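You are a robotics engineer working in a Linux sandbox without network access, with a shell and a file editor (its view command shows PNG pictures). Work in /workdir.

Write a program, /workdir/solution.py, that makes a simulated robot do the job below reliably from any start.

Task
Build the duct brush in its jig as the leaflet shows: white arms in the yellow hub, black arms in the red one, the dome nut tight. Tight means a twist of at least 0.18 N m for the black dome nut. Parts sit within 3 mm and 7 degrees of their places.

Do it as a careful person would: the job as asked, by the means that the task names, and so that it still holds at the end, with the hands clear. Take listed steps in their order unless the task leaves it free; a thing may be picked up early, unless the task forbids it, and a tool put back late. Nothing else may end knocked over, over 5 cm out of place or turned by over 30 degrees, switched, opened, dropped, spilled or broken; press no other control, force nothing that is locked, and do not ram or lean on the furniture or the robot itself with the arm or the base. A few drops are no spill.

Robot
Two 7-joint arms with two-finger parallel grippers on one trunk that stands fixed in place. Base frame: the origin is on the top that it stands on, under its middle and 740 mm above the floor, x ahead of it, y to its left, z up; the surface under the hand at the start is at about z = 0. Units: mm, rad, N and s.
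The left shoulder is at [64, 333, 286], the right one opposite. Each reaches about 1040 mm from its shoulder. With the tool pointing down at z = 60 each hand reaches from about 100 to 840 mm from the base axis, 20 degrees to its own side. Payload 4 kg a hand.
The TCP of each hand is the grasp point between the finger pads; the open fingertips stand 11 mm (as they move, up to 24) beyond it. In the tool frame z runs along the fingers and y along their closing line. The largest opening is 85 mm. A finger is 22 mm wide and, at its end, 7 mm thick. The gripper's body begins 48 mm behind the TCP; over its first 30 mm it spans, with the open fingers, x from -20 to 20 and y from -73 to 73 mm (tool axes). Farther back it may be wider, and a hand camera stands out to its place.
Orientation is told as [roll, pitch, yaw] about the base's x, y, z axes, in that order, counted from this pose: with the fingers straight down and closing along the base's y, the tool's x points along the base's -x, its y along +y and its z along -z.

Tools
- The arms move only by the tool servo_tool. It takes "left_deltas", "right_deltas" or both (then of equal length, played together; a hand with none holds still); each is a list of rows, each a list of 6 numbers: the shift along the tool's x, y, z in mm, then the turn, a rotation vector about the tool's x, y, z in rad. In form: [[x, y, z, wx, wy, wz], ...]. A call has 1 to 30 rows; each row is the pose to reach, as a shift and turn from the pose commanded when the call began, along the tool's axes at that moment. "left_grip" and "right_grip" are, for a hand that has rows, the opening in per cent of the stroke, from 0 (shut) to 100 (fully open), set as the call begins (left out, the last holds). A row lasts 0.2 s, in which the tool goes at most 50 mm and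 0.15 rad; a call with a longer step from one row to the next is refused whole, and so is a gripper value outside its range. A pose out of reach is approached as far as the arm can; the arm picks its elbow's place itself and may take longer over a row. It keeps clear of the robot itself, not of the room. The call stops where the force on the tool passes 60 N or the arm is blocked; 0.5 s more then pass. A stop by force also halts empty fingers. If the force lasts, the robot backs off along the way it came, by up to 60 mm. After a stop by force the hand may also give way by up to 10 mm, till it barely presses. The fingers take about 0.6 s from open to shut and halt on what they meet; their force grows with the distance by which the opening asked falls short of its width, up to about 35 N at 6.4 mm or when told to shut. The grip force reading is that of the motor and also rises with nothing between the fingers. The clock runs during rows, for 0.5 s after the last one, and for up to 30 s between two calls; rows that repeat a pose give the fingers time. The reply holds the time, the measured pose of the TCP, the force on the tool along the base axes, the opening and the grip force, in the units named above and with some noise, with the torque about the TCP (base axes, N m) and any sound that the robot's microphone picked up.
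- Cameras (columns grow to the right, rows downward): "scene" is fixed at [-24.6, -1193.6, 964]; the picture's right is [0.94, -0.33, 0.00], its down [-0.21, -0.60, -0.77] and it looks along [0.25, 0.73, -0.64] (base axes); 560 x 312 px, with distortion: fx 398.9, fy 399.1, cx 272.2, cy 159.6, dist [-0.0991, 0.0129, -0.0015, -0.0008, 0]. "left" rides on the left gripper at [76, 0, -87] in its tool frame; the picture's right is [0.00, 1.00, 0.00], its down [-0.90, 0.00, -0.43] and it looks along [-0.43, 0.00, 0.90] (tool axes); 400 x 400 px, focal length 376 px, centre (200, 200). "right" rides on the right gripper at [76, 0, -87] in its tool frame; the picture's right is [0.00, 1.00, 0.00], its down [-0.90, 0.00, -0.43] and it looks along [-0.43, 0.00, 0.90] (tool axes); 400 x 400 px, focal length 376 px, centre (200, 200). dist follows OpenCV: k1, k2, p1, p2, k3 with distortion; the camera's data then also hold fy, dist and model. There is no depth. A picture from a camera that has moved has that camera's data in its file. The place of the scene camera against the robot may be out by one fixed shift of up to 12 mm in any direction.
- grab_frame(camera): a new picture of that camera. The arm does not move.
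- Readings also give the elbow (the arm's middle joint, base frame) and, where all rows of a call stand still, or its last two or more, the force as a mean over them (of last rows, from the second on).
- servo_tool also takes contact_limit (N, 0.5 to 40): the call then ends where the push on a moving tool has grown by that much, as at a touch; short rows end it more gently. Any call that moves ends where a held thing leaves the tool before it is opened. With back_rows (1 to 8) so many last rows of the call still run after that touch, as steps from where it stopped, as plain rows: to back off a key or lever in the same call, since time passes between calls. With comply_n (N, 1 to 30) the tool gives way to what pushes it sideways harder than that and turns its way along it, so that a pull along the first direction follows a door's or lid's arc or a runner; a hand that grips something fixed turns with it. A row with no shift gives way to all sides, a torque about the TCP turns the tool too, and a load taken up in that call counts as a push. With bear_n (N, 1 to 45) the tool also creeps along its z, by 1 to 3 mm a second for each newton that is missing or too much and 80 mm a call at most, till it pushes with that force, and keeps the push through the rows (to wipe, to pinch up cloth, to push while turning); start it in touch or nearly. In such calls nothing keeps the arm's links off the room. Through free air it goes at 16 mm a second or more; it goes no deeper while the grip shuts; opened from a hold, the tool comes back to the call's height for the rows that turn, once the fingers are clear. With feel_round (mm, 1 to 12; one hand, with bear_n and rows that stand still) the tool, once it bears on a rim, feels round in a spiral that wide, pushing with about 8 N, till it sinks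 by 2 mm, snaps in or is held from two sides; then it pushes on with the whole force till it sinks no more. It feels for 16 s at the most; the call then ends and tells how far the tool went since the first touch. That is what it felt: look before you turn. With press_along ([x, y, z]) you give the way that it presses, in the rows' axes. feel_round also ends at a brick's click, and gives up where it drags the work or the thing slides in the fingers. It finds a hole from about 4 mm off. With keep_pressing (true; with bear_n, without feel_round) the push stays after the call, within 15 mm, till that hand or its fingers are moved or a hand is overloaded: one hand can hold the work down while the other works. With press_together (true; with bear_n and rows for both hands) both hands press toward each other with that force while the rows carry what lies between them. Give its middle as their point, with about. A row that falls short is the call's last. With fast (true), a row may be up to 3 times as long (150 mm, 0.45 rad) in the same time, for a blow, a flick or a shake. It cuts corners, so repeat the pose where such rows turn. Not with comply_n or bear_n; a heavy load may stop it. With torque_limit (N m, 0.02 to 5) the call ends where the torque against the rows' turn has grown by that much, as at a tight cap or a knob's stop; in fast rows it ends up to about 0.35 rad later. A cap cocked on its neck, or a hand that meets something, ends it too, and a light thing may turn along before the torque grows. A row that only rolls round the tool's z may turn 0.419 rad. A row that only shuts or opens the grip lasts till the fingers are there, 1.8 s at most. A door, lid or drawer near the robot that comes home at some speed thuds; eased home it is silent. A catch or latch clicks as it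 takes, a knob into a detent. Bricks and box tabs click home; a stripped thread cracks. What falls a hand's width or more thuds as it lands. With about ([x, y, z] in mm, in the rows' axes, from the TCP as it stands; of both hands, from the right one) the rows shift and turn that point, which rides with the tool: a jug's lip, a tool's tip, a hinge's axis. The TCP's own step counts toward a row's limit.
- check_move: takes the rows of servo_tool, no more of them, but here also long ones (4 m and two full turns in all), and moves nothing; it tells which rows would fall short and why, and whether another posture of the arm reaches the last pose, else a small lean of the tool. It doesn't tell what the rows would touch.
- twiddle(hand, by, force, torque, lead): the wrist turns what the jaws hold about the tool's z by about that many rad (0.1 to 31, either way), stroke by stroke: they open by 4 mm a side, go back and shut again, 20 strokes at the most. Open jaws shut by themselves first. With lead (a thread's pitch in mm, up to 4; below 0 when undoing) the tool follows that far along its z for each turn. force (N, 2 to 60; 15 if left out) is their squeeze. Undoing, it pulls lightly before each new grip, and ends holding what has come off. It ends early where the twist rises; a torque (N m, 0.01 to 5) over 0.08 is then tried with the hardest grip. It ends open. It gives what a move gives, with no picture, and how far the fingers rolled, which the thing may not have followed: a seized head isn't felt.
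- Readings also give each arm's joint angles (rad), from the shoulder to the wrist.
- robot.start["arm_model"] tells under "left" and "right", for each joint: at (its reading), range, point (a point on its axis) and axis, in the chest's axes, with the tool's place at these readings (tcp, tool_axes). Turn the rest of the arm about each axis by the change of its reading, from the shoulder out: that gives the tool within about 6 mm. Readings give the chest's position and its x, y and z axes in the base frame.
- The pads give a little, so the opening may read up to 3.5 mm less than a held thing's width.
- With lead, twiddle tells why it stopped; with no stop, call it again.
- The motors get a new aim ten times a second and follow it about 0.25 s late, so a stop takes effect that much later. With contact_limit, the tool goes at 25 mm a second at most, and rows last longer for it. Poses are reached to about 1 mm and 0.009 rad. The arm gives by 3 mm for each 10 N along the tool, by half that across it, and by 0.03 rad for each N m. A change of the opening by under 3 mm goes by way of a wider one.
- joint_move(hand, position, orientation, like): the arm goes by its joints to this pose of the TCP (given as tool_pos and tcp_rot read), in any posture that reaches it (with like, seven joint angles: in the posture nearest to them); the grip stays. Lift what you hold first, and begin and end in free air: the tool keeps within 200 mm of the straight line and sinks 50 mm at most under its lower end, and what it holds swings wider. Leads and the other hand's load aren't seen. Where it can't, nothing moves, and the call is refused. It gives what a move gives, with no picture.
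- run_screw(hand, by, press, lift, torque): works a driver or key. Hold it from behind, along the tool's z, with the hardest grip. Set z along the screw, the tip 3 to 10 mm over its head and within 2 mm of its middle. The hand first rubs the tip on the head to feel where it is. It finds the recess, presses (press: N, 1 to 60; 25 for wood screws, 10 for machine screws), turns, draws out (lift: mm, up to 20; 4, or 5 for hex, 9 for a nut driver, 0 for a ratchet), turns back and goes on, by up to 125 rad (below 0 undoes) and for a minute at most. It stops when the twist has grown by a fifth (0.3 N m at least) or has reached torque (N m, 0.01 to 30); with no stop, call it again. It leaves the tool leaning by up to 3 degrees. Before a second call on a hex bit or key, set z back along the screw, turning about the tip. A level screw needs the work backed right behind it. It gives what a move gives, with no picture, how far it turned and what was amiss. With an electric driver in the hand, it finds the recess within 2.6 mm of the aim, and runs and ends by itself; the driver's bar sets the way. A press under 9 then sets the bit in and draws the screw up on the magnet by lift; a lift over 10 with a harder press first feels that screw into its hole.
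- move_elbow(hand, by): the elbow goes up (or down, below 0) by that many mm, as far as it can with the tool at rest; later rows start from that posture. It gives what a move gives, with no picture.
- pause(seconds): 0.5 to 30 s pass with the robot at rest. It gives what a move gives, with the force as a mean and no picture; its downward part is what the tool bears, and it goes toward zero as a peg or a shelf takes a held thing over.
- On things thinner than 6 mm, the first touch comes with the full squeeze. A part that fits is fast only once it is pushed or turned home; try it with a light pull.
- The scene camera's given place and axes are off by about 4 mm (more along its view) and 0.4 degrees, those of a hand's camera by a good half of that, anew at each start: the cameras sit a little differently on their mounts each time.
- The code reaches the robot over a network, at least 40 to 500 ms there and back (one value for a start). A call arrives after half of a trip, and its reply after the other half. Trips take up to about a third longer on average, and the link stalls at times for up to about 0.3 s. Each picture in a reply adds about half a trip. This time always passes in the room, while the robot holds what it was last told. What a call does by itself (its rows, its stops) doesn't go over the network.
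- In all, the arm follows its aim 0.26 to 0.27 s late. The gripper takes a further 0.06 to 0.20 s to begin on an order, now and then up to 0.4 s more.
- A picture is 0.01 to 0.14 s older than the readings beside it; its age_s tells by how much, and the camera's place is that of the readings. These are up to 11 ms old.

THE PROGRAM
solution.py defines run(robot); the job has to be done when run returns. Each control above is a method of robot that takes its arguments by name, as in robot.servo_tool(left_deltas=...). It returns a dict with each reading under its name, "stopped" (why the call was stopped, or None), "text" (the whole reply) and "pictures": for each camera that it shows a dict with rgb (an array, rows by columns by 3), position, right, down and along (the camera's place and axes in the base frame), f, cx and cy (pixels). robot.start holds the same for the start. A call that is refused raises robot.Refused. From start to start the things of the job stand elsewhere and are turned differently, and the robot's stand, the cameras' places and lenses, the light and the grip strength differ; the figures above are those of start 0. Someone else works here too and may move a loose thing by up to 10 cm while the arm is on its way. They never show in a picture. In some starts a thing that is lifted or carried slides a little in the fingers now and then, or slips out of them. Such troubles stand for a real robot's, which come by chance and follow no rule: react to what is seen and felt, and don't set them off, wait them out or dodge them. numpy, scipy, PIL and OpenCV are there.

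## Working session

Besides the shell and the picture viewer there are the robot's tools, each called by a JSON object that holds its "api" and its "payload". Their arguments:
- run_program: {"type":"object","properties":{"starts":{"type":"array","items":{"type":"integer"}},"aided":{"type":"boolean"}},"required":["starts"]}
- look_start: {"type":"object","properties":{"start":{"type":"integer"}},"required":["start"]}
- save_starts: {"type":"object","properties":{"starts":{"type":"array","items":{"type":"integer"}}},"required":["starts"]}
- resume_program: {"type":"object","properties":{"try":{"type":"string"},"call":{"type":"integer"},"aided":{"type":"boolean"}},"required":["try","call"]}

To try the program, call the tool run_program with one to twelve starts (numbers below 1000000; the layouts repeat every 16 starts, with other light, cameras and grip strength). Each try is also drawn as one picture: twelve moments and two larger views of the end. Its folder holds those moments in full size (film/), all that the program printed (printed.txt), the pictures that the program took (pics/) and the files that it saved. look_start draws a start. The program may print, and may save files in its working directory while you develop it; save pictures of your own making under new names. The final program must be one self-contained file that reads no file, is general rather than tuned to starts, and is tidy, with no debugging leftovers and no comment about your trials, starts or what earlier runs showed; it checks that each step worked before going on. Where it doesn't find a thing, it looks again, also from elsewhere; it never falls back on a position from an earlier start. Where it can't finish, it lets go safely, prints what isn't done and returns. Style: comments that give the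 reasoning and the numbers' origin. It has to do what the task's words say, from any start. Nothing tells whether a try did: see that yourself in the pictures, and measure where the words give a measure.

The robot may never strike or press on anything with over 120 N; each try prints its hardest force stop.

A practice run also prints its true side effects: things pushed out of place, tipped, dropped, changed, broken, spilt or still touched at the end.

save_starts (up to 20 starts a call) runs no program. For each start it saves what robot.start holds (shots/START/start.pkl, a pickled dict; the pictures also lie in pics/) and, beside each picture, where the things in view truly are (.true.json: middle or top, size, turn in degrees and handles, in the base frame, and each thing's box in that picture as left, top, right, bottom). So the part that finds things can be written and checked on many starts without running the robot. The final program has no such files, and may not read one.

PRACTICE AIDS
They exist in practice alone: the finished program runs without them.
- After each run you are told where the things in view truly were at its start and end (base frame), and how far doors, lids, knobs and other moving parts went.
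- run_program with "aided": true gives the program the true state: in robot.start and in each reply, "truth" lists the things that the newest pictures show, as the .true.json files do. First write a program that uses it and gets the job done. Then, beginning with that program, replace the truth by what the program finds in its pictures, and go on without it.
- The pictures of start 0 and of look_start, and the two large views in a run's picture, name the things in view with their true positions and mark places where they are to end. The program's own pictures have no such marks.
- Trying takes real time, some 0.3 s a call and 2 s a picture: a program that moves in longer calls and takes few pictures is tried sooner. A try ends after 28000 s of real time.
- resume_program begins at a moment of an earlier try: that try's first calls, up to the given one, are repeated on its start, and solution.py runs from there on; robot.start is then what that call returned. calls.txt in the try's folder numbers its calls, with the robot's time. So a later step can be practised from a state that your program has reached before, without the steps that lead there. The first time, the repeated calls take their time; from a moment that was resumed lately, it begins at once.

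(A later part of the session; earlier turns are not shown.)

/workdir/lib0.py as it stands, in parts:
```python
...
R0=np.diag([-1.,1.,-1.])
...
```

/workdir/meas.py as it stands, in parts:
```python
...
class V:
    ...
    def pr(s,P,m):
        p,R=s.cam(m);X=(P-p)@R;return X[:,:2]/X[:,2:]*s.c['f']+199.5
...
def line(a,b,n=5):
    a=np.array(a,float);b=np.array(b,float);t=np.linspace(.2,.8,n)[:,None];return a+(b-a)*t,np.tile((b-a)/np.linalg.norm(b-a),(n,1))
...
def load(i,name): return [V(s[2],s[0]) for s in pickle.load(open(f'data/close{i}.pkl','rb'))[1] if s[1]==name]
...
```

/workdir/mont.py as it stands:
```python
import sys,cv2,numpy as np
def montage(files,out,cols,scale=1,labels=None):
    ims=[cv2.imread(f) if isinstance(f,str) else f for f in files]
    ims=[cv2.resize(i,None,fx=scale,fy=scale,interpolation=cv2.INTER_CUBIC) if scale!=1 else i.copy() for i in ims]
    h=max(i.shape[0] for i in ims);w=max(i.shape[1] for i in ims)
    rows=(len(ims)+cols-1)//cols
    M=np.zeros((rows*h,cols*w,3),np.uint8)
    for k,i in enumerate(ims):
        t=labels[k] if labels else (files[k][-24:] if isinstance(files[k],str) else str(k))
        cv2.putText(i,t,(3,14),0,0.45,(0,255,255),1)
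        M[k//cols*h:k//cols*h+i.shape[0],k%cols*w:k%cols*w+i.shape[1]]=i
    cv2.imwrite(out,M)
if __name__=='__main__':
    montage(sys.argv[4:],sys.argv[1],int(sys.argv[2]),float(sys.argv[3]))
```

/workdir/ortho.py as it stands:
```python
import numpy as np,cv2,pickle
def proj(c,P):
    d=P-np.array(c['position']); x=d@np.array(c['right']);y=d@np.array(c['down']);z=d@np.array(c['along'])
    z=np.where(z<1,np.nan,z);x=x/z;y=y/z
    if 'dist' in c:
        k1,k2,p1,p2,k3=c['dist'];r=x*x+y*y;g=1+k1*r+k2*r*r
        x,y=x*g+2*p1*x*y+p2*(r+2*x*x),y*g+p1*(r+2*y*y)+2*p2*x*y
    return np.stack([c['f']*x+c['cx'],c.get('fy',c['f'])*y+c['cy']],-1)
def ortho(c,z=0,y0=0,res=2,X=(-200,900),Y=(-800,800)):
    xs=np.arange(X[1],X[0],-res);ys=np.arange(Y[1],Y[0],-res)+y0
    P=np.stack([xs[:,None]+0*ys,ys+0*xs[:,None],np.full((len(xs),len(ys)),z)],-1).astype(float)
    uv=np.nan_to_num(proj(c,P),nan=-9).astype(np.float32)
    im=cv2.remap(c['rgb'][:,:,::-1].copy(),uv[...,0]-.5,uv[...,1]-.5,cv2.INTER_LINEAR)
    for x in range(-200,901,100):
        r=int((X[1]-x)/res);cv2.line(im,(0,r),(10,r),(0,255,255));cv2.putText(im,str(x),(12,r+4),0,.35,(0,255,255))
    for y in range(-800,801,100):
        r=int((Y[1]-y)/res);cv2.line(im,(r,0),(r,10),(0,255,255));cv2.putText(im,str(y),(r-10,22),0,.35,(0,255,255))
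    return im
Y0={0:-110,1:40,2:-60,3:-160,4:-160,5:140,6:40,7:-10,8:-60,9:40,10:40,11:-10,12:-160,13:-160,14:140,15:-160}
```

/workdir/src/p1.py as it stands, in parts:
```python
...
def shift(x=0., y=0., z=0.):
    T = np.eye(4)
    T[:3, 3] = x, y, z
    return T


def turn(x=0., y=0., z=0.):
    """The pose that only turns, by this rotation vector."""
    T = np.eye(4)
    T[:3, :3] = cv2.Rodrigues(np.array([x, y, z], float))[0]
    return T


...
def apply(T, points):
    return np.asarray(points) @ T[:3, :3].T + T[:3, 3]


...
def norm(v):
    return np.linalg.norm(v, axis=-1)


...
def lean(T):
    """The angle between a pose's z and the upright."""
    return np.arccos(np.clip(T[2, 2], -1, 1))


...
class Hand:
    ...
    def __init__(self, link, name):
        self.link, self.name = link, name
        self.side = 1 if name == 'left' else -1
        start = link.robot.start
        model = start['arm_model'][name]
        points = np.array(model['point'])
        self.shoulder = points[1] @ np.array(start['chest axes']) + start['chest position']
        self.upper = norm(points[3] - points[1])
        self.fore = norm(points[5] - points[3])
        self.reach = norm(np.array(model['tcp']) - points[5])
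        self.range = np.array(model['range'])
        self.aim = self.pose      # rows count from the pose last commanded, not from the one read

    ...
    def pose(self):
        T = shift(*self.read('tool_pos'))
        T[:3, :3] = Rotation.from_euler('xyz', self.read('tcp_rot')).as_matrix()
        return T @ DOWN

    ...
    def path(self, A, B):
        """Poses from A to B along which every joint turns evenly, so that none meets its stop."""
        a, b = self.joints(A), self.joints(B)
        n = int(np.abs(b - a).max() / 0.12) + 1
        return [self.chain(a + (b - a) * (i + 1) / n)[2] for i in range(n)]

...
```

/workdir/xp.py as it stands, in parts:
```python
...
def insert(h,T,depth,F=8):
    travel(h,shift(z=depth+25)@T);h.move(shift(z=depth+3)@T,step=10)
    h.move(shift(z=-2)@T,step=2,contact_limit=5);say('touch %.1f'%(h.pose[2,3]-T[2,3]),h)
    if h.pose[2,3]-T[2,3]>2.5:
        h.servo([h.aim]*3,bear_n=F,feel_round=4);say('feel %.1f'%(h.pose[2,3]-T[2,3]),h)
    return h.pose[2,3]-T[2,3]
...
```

View /workdir/v/a.png

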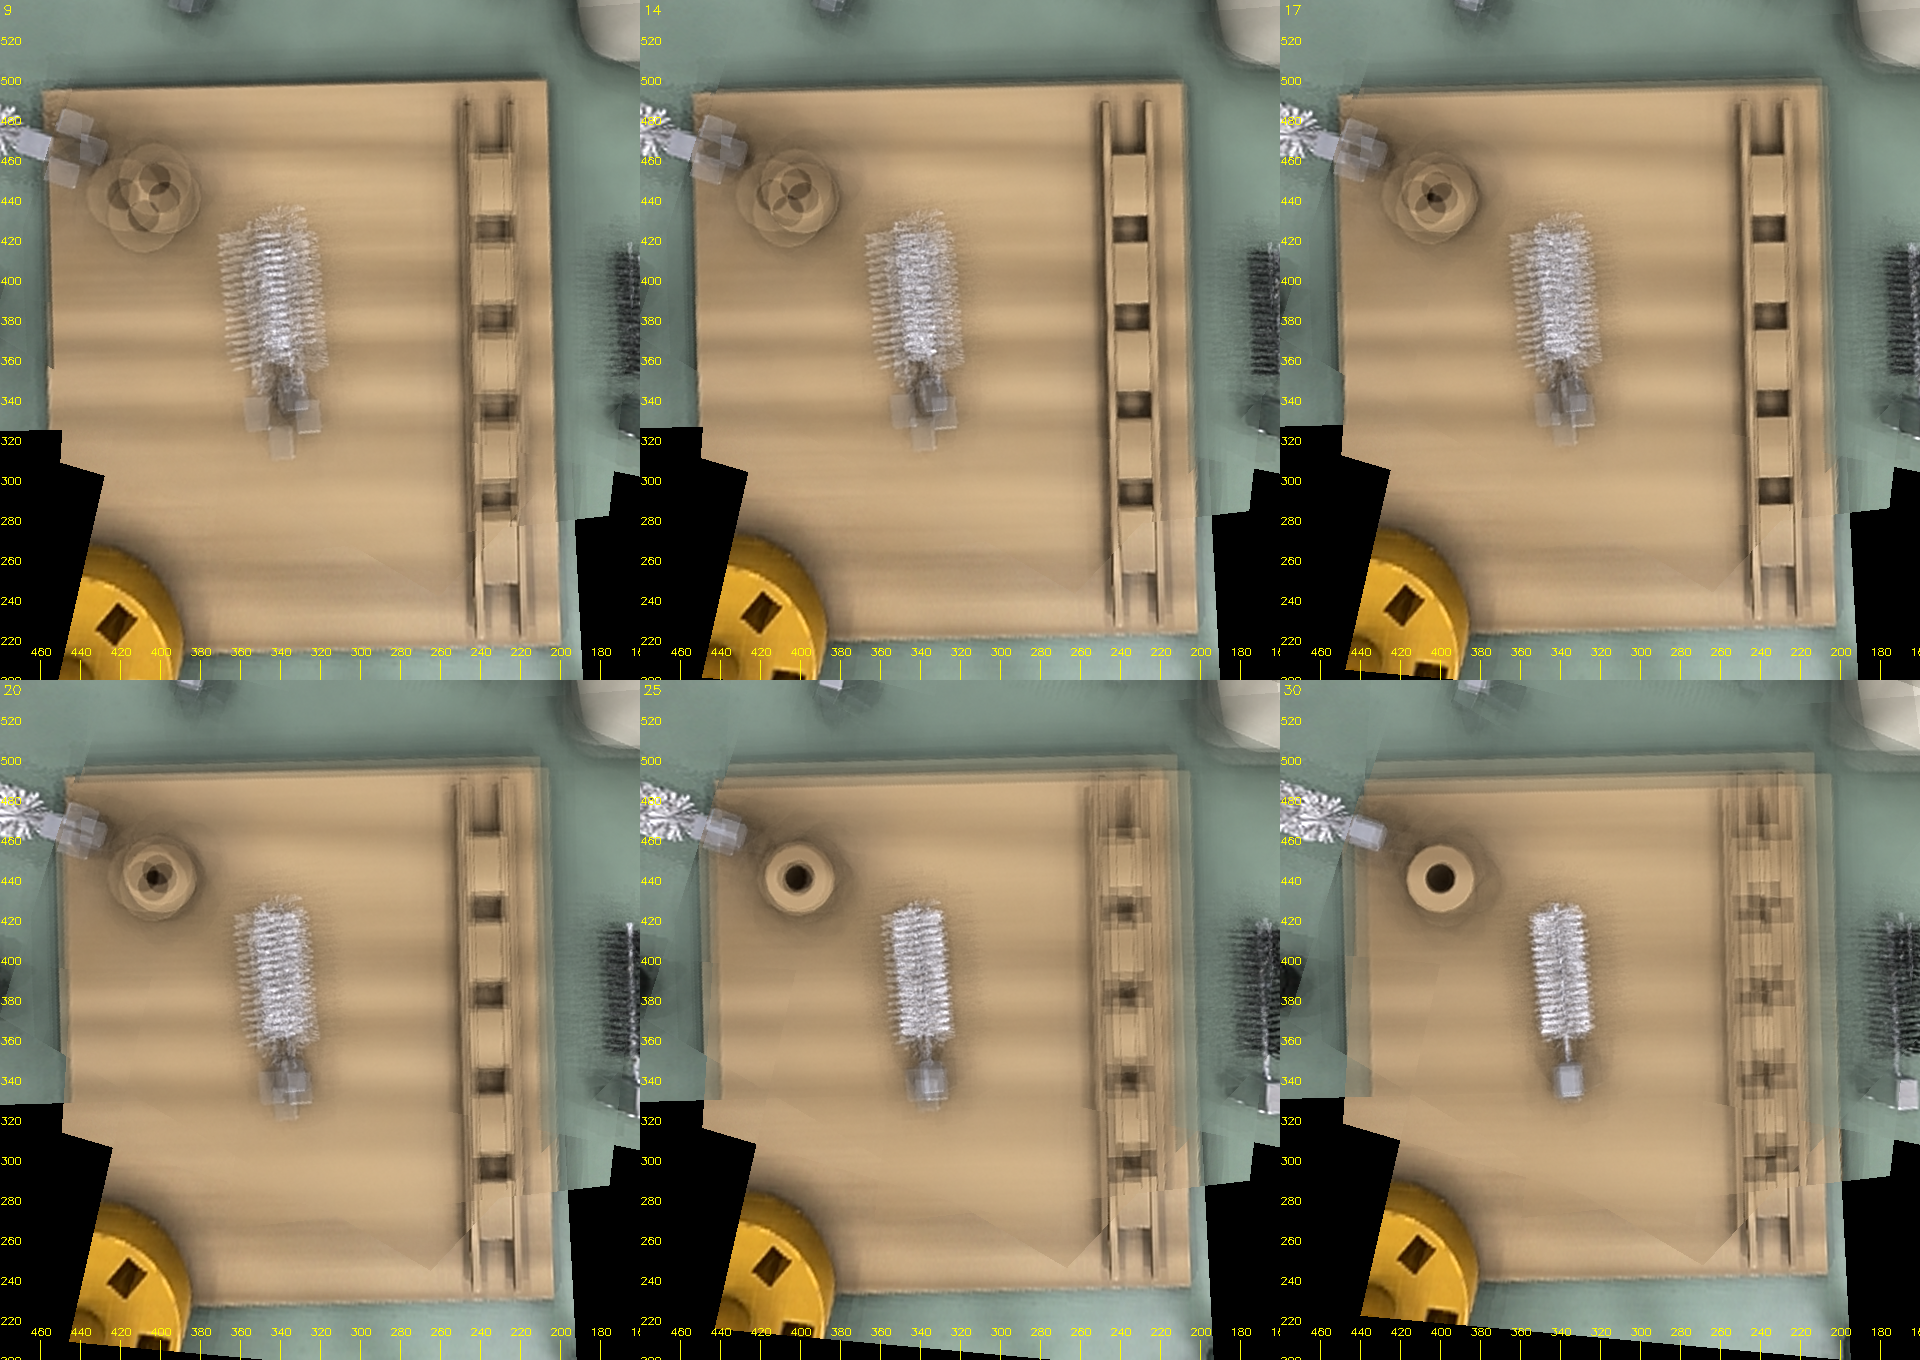

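```bash
cd /workdir; cat > v/t.py <<'E'
import sys; sys.path.insert(0,'/workdir')
from meas import *
M=pickle.load(open('data/mounts.pkl','rb'))
S=pickle.load(open('data/close1.pkl','rb'))[1]
from lib0 import R0
ims=[]
for h,n,c,rd in S:
    if not n.startswith('finger'):continue
    v=V(c,h);p=np.array(rd['right_tool_pos']);R=Rot.from_euler('xyz',rd['right_tcp_rot']).as_matrix()@R0;w=rd['right_gripper_width']
    tip=np.interp(w,[0,12,30,42,60,85],[24,24.5,23.7,22.1,18.5,11])
    im=cv2.resize(c['rgb'][200:,:,::-1],None,fx=2.4,fy=2.4,interpolation=cv2.INTER_CUBIC);im=np.uint8(255*(im/255)**.55)
    for (x,y0,y1,z0,z1),col in zip([(11,w/2,w/2+7,tip-37,tip),(11,w/2+7,w/2+18,tip-45,tip-17),(19.5,min(w/2+8,40),min(w/2+48,73),-78,tip-45)],[(0,0,255),(0,255,0),(255,0,0)]):
        B=np.array([[a,b,cc] for a in(-x,x) for b in(y0,y1) for cc in(z0,z1)])
        u=(v.pr(B@R.T+p,M[1]['right'])-[0,200]+.5)*2.4
        for i in range(8):
            for j in(1,2,4):
                if i&j==0:cv2.line(im,tuple(u[i].astype(int)),tuple(u[i|j].astype(int)),col,1)
    ims.append(im)
montage(ims[:4],'v/a.png',2,1,list('abcd'))
E
python v/t.py; ls runs/011_start8/film
```

```text
00_0s.png
01_23s.png
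02_48s.png
03_72s.png
04_94s.png
05_120s.png
06_141s.png
07_189s.png
08_222s.png
09_261s.png
10_391s.png
11_512s.png
```

View /workdir/v/a.png

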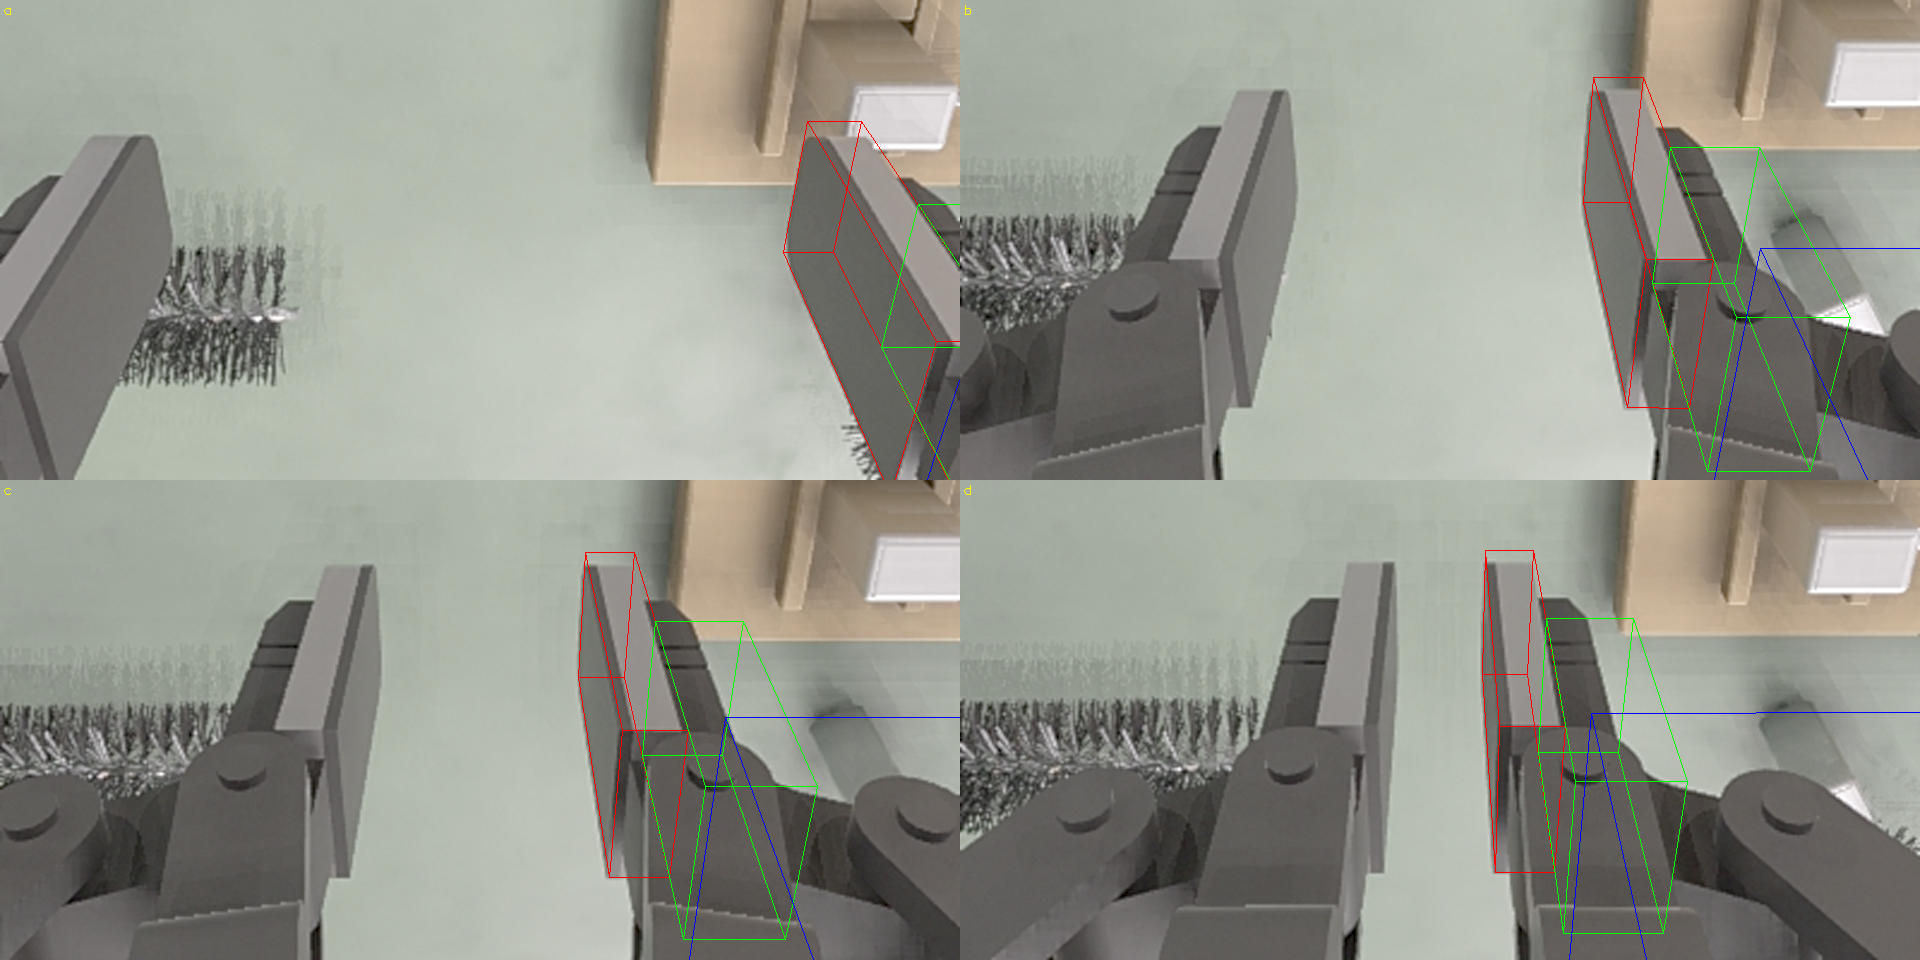

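View /workdir/runs/011_start8/film.png

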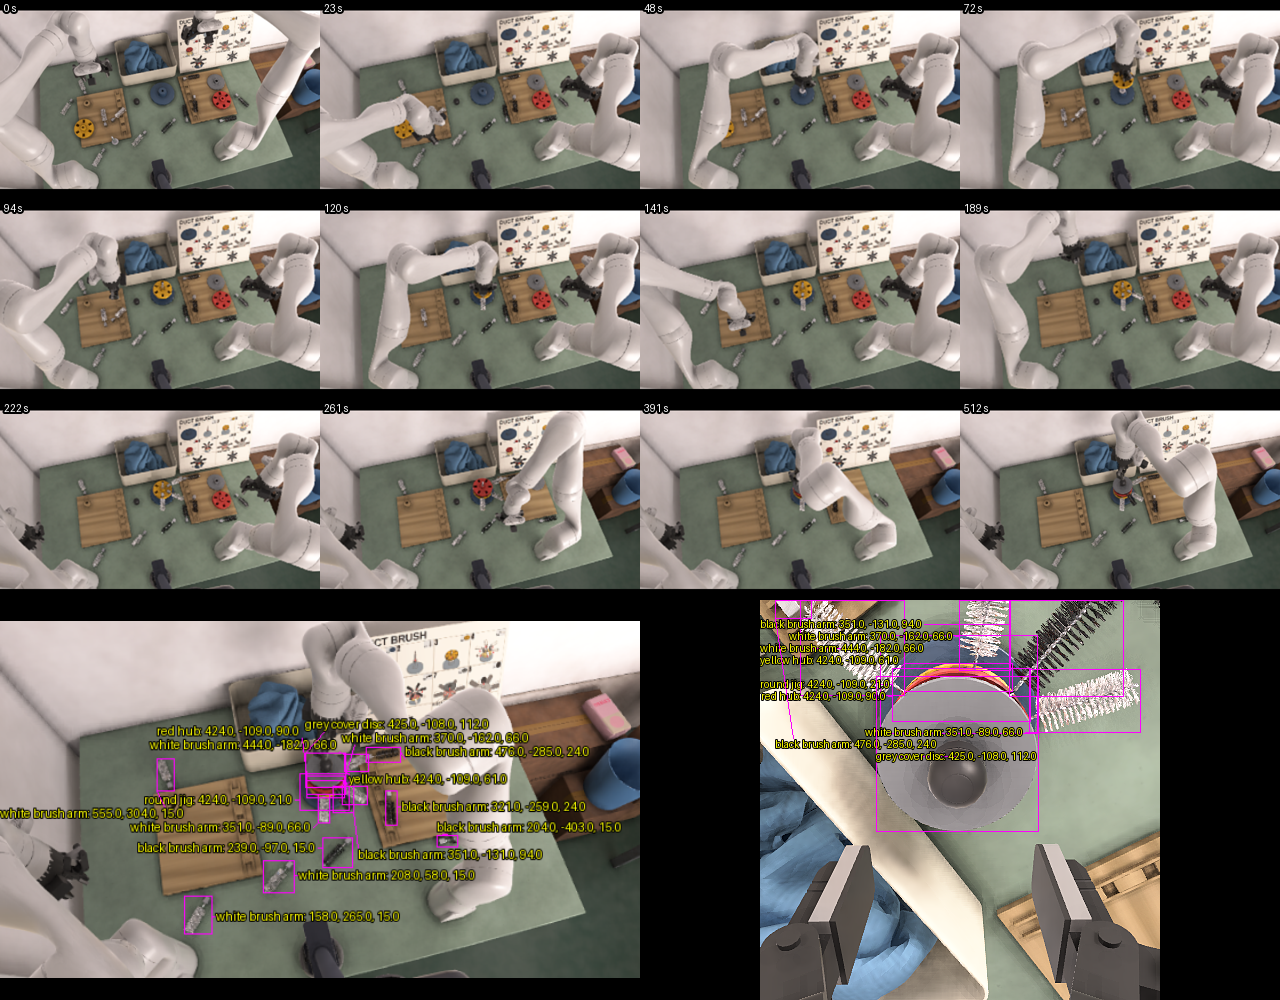

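```bash
cd /workdir; cat > src/p2.py <<'E'


# ---------------------------------------------------------------- shapes
# All sizes were measured from close pictures. Every shape is a list of convex pieces, each
# given by its corners. A part's frame lies in the middle of its foot, with z up as it is built in.

def ring(radius, *heights, n=48):
    a = np.arange(n) * 2 * PI / n
    return np.vstack([np.c_[radius * np.cos(a), radius * np.sin(a), np.full(n, z)] for z in heights])


def hexagon(*heights, across=12.):
    """The arbor's section, with one flat facing x."""
    return apply(turn(z=PI / 6), ring(across / np.sqrt(3), *heights, n=6))


def box(xs, ys, zs):
    return np.array([[x, y, z] for x in xs for y in ys for z in zs], float)


def fingertip(opening):
    """How far the fingertips stand beyond the TCP (felt on the table)."""
    return np.interp(opening, [0, 12, 30, 42, 60, 85], [24, 24.5, 23.7, 22.1, 18.5, 11])


def finger_boxes(opening):
    """Pad, finger, knuckle and linkage of both sides, in the tool's frame."""
    y, tip = opening / 2, fingertip(opening)
    sizes = [(11, y, y + 7, tip - 37.5, tip), (8, y + 7, y + 16, tip - 40, tip - 11),
             (19.5, y + 2, y + 21, -60, tip - 37), (13, y + 21, min(y + 58, 73), -78, tip - 42)]
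    return [box((-x, x), (s * a, s * b), zs) for x, a, b, *zs in sizes for s in (1, -1)]


# Palm, wrist and hand camera.
BODY_BOXES = [box((-20, 20), (-40, 40), (-78, -48)), box((-42, 42), (-42, 42), (-310, -78)),
              box((42, 100), (-48, 48), (-125, -78))]
CAMERA = np.array([76., 0., -87.])
GAZE = np.array([-0.432, 0., 0.902])

ARMS, HUBS = ('white', 'black'), ('yellow', 'red')
NAMES = dict(jig='jig', arbor='arbor', yellow='yellow hub', red='red hub', white='white arm',
             black='black arm', disc='cover disc', nut='dome nut')
POCKET_RADIUS, POCKET_FLOOR = 36., 4.
# The red hub's pockets lie between the flats of its bore, the yellow hub's face them.
POCKETS = {kind: [turn(z=first + k * PI / 3) @ shift(POCKET_RADIUS, 0, POCKET_FLOOR) for k in range(6)]
           for kind, first in (('yellow', 0.), ('red', PI / 6))}
BLOCK = box((-8, 8), (-6, 6), (0, 24))
WIRE = shift(z=18) @ turn(y=PI / 2)     # its z runs along an arm's wire
BRISTLES = apply(WIRE, ring(11.5, 21, 86, n=16))
DOME = np.vstack([ring(15.7, 0, 15, n=24)] +
                 [ring(15.7 * np.cos(a), 18 + 16.5 * np.sin(a), n=24) for a in np.linspace(0, 1.2, 6)])
SOLIDS = dict(
    jig=[ring(65, 0, 15), np.vstack([ring(24, 15), ring(20, 42)])],
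    arbor=[hexagon(0, 22), ring(16, 22, 27, n=24), hexagon(27, 83), ring(4, 83, 115, n=12)],
    disc=[ring(48.7, 0, 4.2), ring(13, 4, 17, n=24)], nut=[DOME],
    **{kind: [ring(48.7, 0, 15.8), ring(13, 16, 28, n=24)] for kind in HUBS},
    **{kind: [BLOCK, BRISTLES, apply(WIRE, ring(1.5, 8, 21, n=4))] for kind in ARMS})


class Part:
    def __init__(self, kind, pose):
        self.kind, self.pose = kind, pose

    @property
    def middle(self):
        low, high = (f(np.vstack(SOLIDS[self.kind]), 0) for f in (np.min, np.max))
        return apply(self.pose, (low + high) / 2 * [1, 1, 1])

    @property
    def upright(self):
        return lean(self.pose) < 0.45

    def solids(self):
        return [apply(self.pose, piece) for piece in SOLIDS[self.kind]]


# ---------------------------------------------------------------- pictures

def ramp(x, zero, one):
    return np.clip((x - zero) / (one - zero), 0, 1)


def blur(image, sigma):
    return cv2.GaussianBlur(image, (0, 0), sigma)


def chroma(rgb):
    """log(R / G) and log(B / G), which shade and exposure leave alone."""
    logs = np.log(blur(rgb.astype(np.float32), 0.9) + 4)
    return logs[..., 0] - logs[..., 1], logs[..., 2] - logs[..., 1]


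def colour_cast(pictures):
    """A camera's colour cast, from the table's green, which lies at (-0.14, -0.11) without one."""
    both = np.concatenate([np.stack(chroma(p['rgb']), -1)[:250].reshape(-1, 2) for p in pictures])
    # The grey fingers in the lower corners say roughly where grey lies; the table is far larger.
    grey = np.median(np.concatenate([np.stack(chroma(p['rgb']), -1)[310:380, [8, 16, 384, 392]].reshape(-1, 2)
                                     for p in pictures]), 0)
    green = grey + [-0.14, -0.11]
    for radius in (0.09, 0.06, 0.05, 0.05):
        green = np.median(both[norm(both - green) < radius], 0)
    return green - [-0.14, -0.11]


class View:
    """A hand camera's picture, with maps (0 to 1) of what each pixel shows."""

    def __init__(self, picture, tool, opening, cast, mount):
        self.told = shift(*picture['position'])
        self.told[:3, :3] = Rotation.from_matrix(np.c_[picture['right'], picture['down'], picture['along']]).as_matrix()
        self.pose = self.told @ mount
        self.f, self.centre = picture['f'], np.array([picture['cx'], picture['cy']]) - 0.5
        rgb = picture['rgb'].astype(np.float32)
        hidden = np.zeros(rgb.shape[:2], np.uint8)
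        for piece in finger_boxes(opening):
            cv2.fillConvexPoly(hidden, cv2.convexHull(np.int32(self.project(apply(tool, piece)))), 1)
        self.free = cv2.dilate(hidden, np.ones((5, 5), np.uint8)) == 0

        u, v = (c - np.float32(k) for c, k in zip(chroma(rgb), cast))
        # The table (-0.14, -0.11), the boards (0.16, -0.29) and their blends lie on one line;
        # greyness is the distance from it, 1 at the colourless parts.
        greyness = (0.51 * u + 0.86 * v) / 0.166 + 1
        yellow, red = ramp(v, -0.5, -0.8), ramp(u + 0.5 * v, 0.25, 0.65)
        blue = ramp(v - 0.6 * u, 0.12, 0.3)
        grey = ramp(greyness, 0.2, 0.8) * (1 - red) * (1 - blue)
        ground = ramp(greyness, 0.65, 0.35) * (1 - yellow)
        # Table and boards are about as bright in green, so that channel scales the brightness.
        level = np.median(rgb[..., 1][self.free & (ground >= min(0.5, ground[self.free].max()))])
        self.rgb = blur(rgb / level, 0.5)
        light = self.rgb[..., 1]
        self.maps = dict(yellow=yellow, red=red, blue=blue, grey=grey, ground=ground, light=light,
                         wood=ground * ramp(u - 0.6 * v, 0.05, 0.2), dark=ramp(light, 0.9, 0.1),
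                         white=grey * ramp(light, 0.55, 0.95), black=ramp(light, 0.8, 0.45) * (0.3 + 0.7 * grey))
        for kind in ARMS:       # bristles stand in rows 3 mm apart
            self.maps[kind + ' fuzz'] = blur(self.maps[kind], 2.2)

    def project(self, points, pose=None):
        local = apply(inv(self.pose if pose is None else pose), points)
        return local[..., :2] / np.maximum(local[..., 2:], 5) * self.f + self.centre

    def sample(self, image, pixels):
        pixels = np.float32(pixels)
        return cv2.remap(image, pixels[..., 0], pixels[..., 1], cv2.INTER_LINEAR, borderMode=cv2.BORDER_REPLICATE)

    def shows(self, pixels, border=4):
        size = np.array(self.free.shape[::-1])
        cells = np.clip(np.round(pixels).astype(int), 0, size - 1)
        return ((pixels > border) & (pixels < size - 1 - border)).all(-1) & self.free[cells[..., 1], cells[..., 0]]


class Grid:
    """A map of the table; columns run along x and rows along y."""

    def __init__(self, low, high, cell):
        self.low, self.cell = np.array(low, float), cell
        self.size = tuple(int(n) for n in (np.array(high) - self.low) / cell + 1)
        self.xy = np.stack(np.meshgrid(*[self.low[i] + cell * np.arange(self.size[i]) for i in (0, 1)]), -1)

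    def blank(self):
        return np.zeros(self.size[::-1], np.float32)

    def cells(self, points):
        return (np.asarray(points)[..., :2] - self.low) / self.cell

    def at(self, image, points):
        cells = np.clip(np.round(self.cells(points)).astype(int), 0, np.array(self.size) - 1)
        return image[cells[..., 1], cells[..., 0]]

    def footprint(self, piece, grow=0.):
        mask = np.zeros(self.size[::-1], np.uint8)
        hull = cv2.convexHull(np.int32(self.cells(piece) * 8))
        cv2.fillConvexPoly(mask, hull, 1, shift=3)
        if grow:
            cv2.polylines(mask, [hull], True, 1, max(1, round(2 * grow / self.cell)), shift=3)
        return mask > 0

    def lay(self, view, image, z):
        """The image as it would lie on the level z; zero where the view does not show that level."""
        world = np.array([[self.cell, 0, self.low[0]], [0, self.cell, self.low[1]], [0, 0, z], [0, 0, 1]])
        lens = np.array([[view.f, 0, view.centre[0]], [0, view.f, view.centre[1]], [0, 0, 1]])
        return cv2.warpPerspective(np.float32(image * view.free), lens @ (inv(view.pose) @ world)[:3], self.size,
                                   flags=cv2.INTER_LINEAR | cv2.WARP_INVERSE_MAP)

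    def mosaic(self, views, names, z):
        """The mean of the views' maps on the level z; steep sight counts most, as it has least parallax."""
        sums, total = {name: self.blank() for name in names}, self.blank()
        for view in views:
            slant = norm(self.xy - view.pose[:2, 3]) / (view.pose[2, 3] - z)
            weight = np.float32(1 / (1 + (slant / 0.4) ** 4))
            total += weight * self.lay(view, 1., z)
            for name in names:
                sums[name] += weight * self.lay(view, view.maps[name], z)
        return {name: image / (total + 1e-4) for name, image in sums.items()}, total > 0.01


# ---------------------------------------------------------------- finding parts

def patch(xs, ys):
    """Points that fill a rectangle and its mirror image across the x axis."""
    points = box(np.arange(xs[0], xs[1] + 0.1), np.arange(ys[0], ys[1] + 0.1), [0])
    return np.vstack([points, points * [1, -1, 1]])


def annulus(inner, outer):
    points = patch((-outer, outer), (0, outer))
    return points[(norm(points) >= inner) & (norm(points) <= outer)]


# How each part looks from above: its pose on the table, the number of headings to try, and marks.
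# A mark is a map, where it is high, where it is low, and how much the latter counts; the marks multiply.
LYING_ARBOR = shift(z=19.3) @ turn(y=PI / 2 + 0.136)      # it rests on its flange and on its tip
LOOKS = dict(
    jig=[(shift(), 1, [('blue', annulus(10, 58), annulus(71, 77), 1.)])],
    disc=[(shift(), 1, [('grey', annulus(16, 43), annulus(54, 60), 1.)])],
    nut=[(shift(), 1, [('black', annulus(0, 12), annulus(22, 27), 1.)])],
    arbor=[(shift(), 1, [('white', annulus(9, 14), annulus(20, 25), 1.)]),
           (LYING_ARBOR, 90, [('white', patch((2, 112), (0, 2)), patch((34, 112), (11, 15)), 1.),
                              ('white', patch((22, 27), (0, 9)), patch((36, 46), (11, 15)), 0.5)])],
    **{kind: [(shift(), 1, [(kind, annulus(0, 44), annulus(54, 60), 1.)])] for kind in HUBS},
    **{kind: [(shift(), 72, [(kind, patch((24, 82), (0, 8)),
                              np.vstack([patch((24, 82), (16, 19)), patch((91, 97), (0, 10))]), 1.),
                             ('white', patch((-5, 5), (0, 4)),
                              np.vstack([patch((11, 16), (5, 10)), patch((-16, -12), (0, 5))]), 1.)])]
       for kind in ARMS})
MOSAIC_MAPS = ('blue', 'grey', 'white', 'black', 'yellow', 'red', 'wood')
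MOSAIC_LEVEL = 22.      # about the height of what shows of most parts


def match(grid, maps, marks, headings):
    """For each cell the best score of a part's marks, and the heading that gives it."""
    best, best_heading = grid.blank(), grid.blank()
    for angle in np.arange(headings) * 2 * PI / headings:
        score = 1.
        for name, high, low, weight in marks:
            cells = np.round(apply(turn(z=angle), np.vstack([high, low]))[:, :2] / grid.cell).astype(int)
            corner = np.minimum(cells.min(0), 0)
            kernel = np.zeros((np.maximum(cells.max(0), 0) - corner + 1)[::-1], np.float32)
            np.add.at(kernel, tuple((cells - corner).T[::-1]),
                      np.r_[np.full(len(high), 1 / len(high)), np.full(len(low), -weight / len(low))])
            answer = cv2.filter2D(maps[name], -1, kernel, anchor=tuple(int(c) for c in -corner),
                                  borderType=cv2.BORDER_CONSTANT)
            score = score * np.clip(answer, 0, 1) ** (1 / len(marks))
        best_heading[score > best] = angle
        best = np.maximum(best, score)
    return best, best_heading


def find(grid, maps, kind, count, favour=1.):
    """The up to count likeliest parts of a kind, to about 4 mm. What they cover is wiped from the maps."""
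    answers = [(rest, *match(grid, maps, marks, headings)) for rest, headings, marks in LOOKS[kind]]
    on_board = blur(maps['wood'], 12 / grid.cell) / (1e-3 + blur(maps['ground'], 12 / grid.cell)) > 0.5
    parts = []
    while len(parts) < count:
        rest, score, headings = max(answers, key=lambda a: (a[1] * favour).max())
        cell = np.unravel_index((score * favour).argmax(), score.shape)
        if score[cell] * (np.max(favour) > 0) < 0.3:
            break
        part = Part(kind, shift(*grid.xy[cell], 9. * on_board[cell]) @ turn(z=headings[cell]) @ rest)
        part.score = score[cell]
        parts.append(part)
        covered = np.any([grid.footprint(piece, 4) for piece in part.solids()], 0)
        for image in [a[1] for a in answers] + [maps[name] for name in ('grey', 'white', 'black')]:
            image[covered] = 0
    return parts
E
sed -i "s/^MOSAIC_MAPS = .*/MOSAIC_MAPS = ('blue', 'grey', 'white', 'black', 'yellow', 'red', 'wood', 'ground')/; s/(low + high) \/ 2 \* \[1, 1, 1\])/(low + high) \/ 2)/" src/p2.py
cat > build.sh <<'E'
cd /workdir; cat src/p[0-9].py > core.py
E
sh build.sh
cat > dv.py <<'E'
import sys,pickle,time; sys.path.insert(0,'/workdir')
from core import *
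from mont import montage
np.set_printoptions(precision=2,suppress=True,linewidth=200)
D=np.radians
def toolpose(rd,h):
    T=shift(*rd[h+'_tool_pos']);T[:3,:3]=Rotation.from_euler('xyz',rd[h+'_tcp_rot']).as_matrix();return T@DOWN
def survey(i):
    L,S,T=pickle.load(open(f'/workdir/data/survey{i}.pkl','rb'))
    cast={h:colour_cast([s[1] for s in S if s[0]==h]) for h in('left','right')}
    return [View(c,toolpose(rd,h),rd[h+'_gripper_width'],cast[h],shift()) for h,c,rd in S],T,cast
def mountT(m): return shift(*m[:3])@turn(*m[3:]/100)
def close(i,name):
    cast=survey(i)[2];M=pickle.load(open('/workdir/data/mounts.pkl','rb'))[i]
    return [View(c,toolpose(rd,h),rd[h+'_gripper_width'],cast[h],mountT(M[h])) for h,n,c,rd in pickle.load(open(f'/workdir/data/close{i}.pkl','rb'))[1] if n==name]
def kindof(n): return [k for k in('jig','arbor','yellow','red','white','nut','disc','black') if k in n.replace('cover','')][0]
def show(im): return np.uint8(np.clip(im,0,1)*255).swapaxes(0,1)[::-1,::-1].copy()
E
cat > v/t.py <<'E'
import sys; sys.path.insert(0,'/workdir')
from dv import *
ims=[]
for i in(4,7):
    t=time.time();V,T,_=survey(i);g=Grid((40,-800),(780,800),2.)
    m,seen=g.mosaic(V,MOSAIC_MAPS,22);print(time.time()-t)
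    ims+=[show(np.dstack([m['black'],m['white'],m['white']*0+m['red']+m['yellow']])),show(np.dstack([m['blue']+m['grey'],m['ground']*.5+m['grey'],m['wood']*.6+m['grey']]))]
montage(ims,'v/a.png',2,1.2,list('abcd'))
E
python v/t.py
```

```text
0.8076274394989014
0.6778197288513184
```

View /workdir/v/a.png

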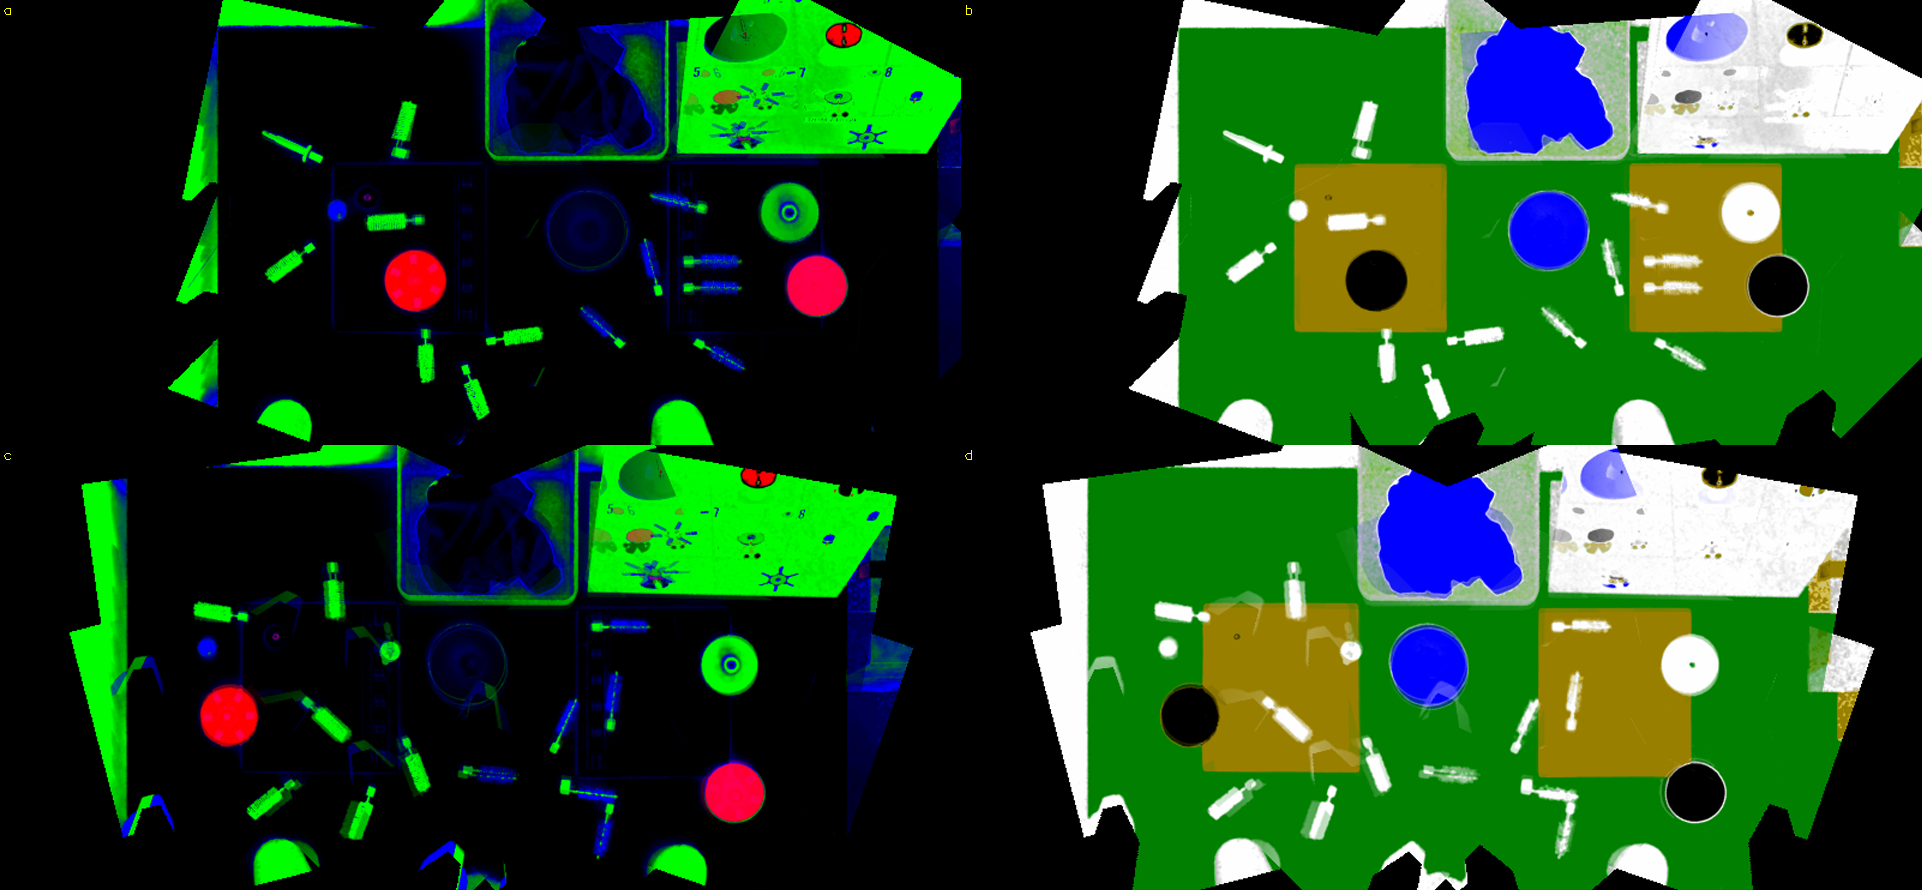

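```bash
cd /workdir; cat > v/t.py <<'E'
import sys; sys.path.insert(0,'/workdir')
from dv import *
from ortho import Y0
ims=[]
for i in(1,12,5):
    V,T,_=survey(i);g=Grid((380,Y0[i]-350),(780,Y0[i]+300),2.)
    for z in(0,60,100,130):
        free=np.max([g.lay(v,blur(v.maps['ground'],1)*ramp(v.maps['light'],.4,.5),z) for v in V],0)
        rgb=np.dstack([np.max([g.lay(v,v.rgb[...,c],z) for v in V[1:2]],0)*.4 for c in(2,1,0)])
        im=show(rgb*.7+free[...,None]*[.4,0,0.4])
        for x in range(400,780,50):cv2.putText(im,str(x),(0,(780-x)//2+4),0,.3,(0,255,255))
        ims.append(im)
montage(ims,'v/a.png',4,1.5,['0','60','100','130']*3)
E
python v/t.py
```

```text
(no output)
```

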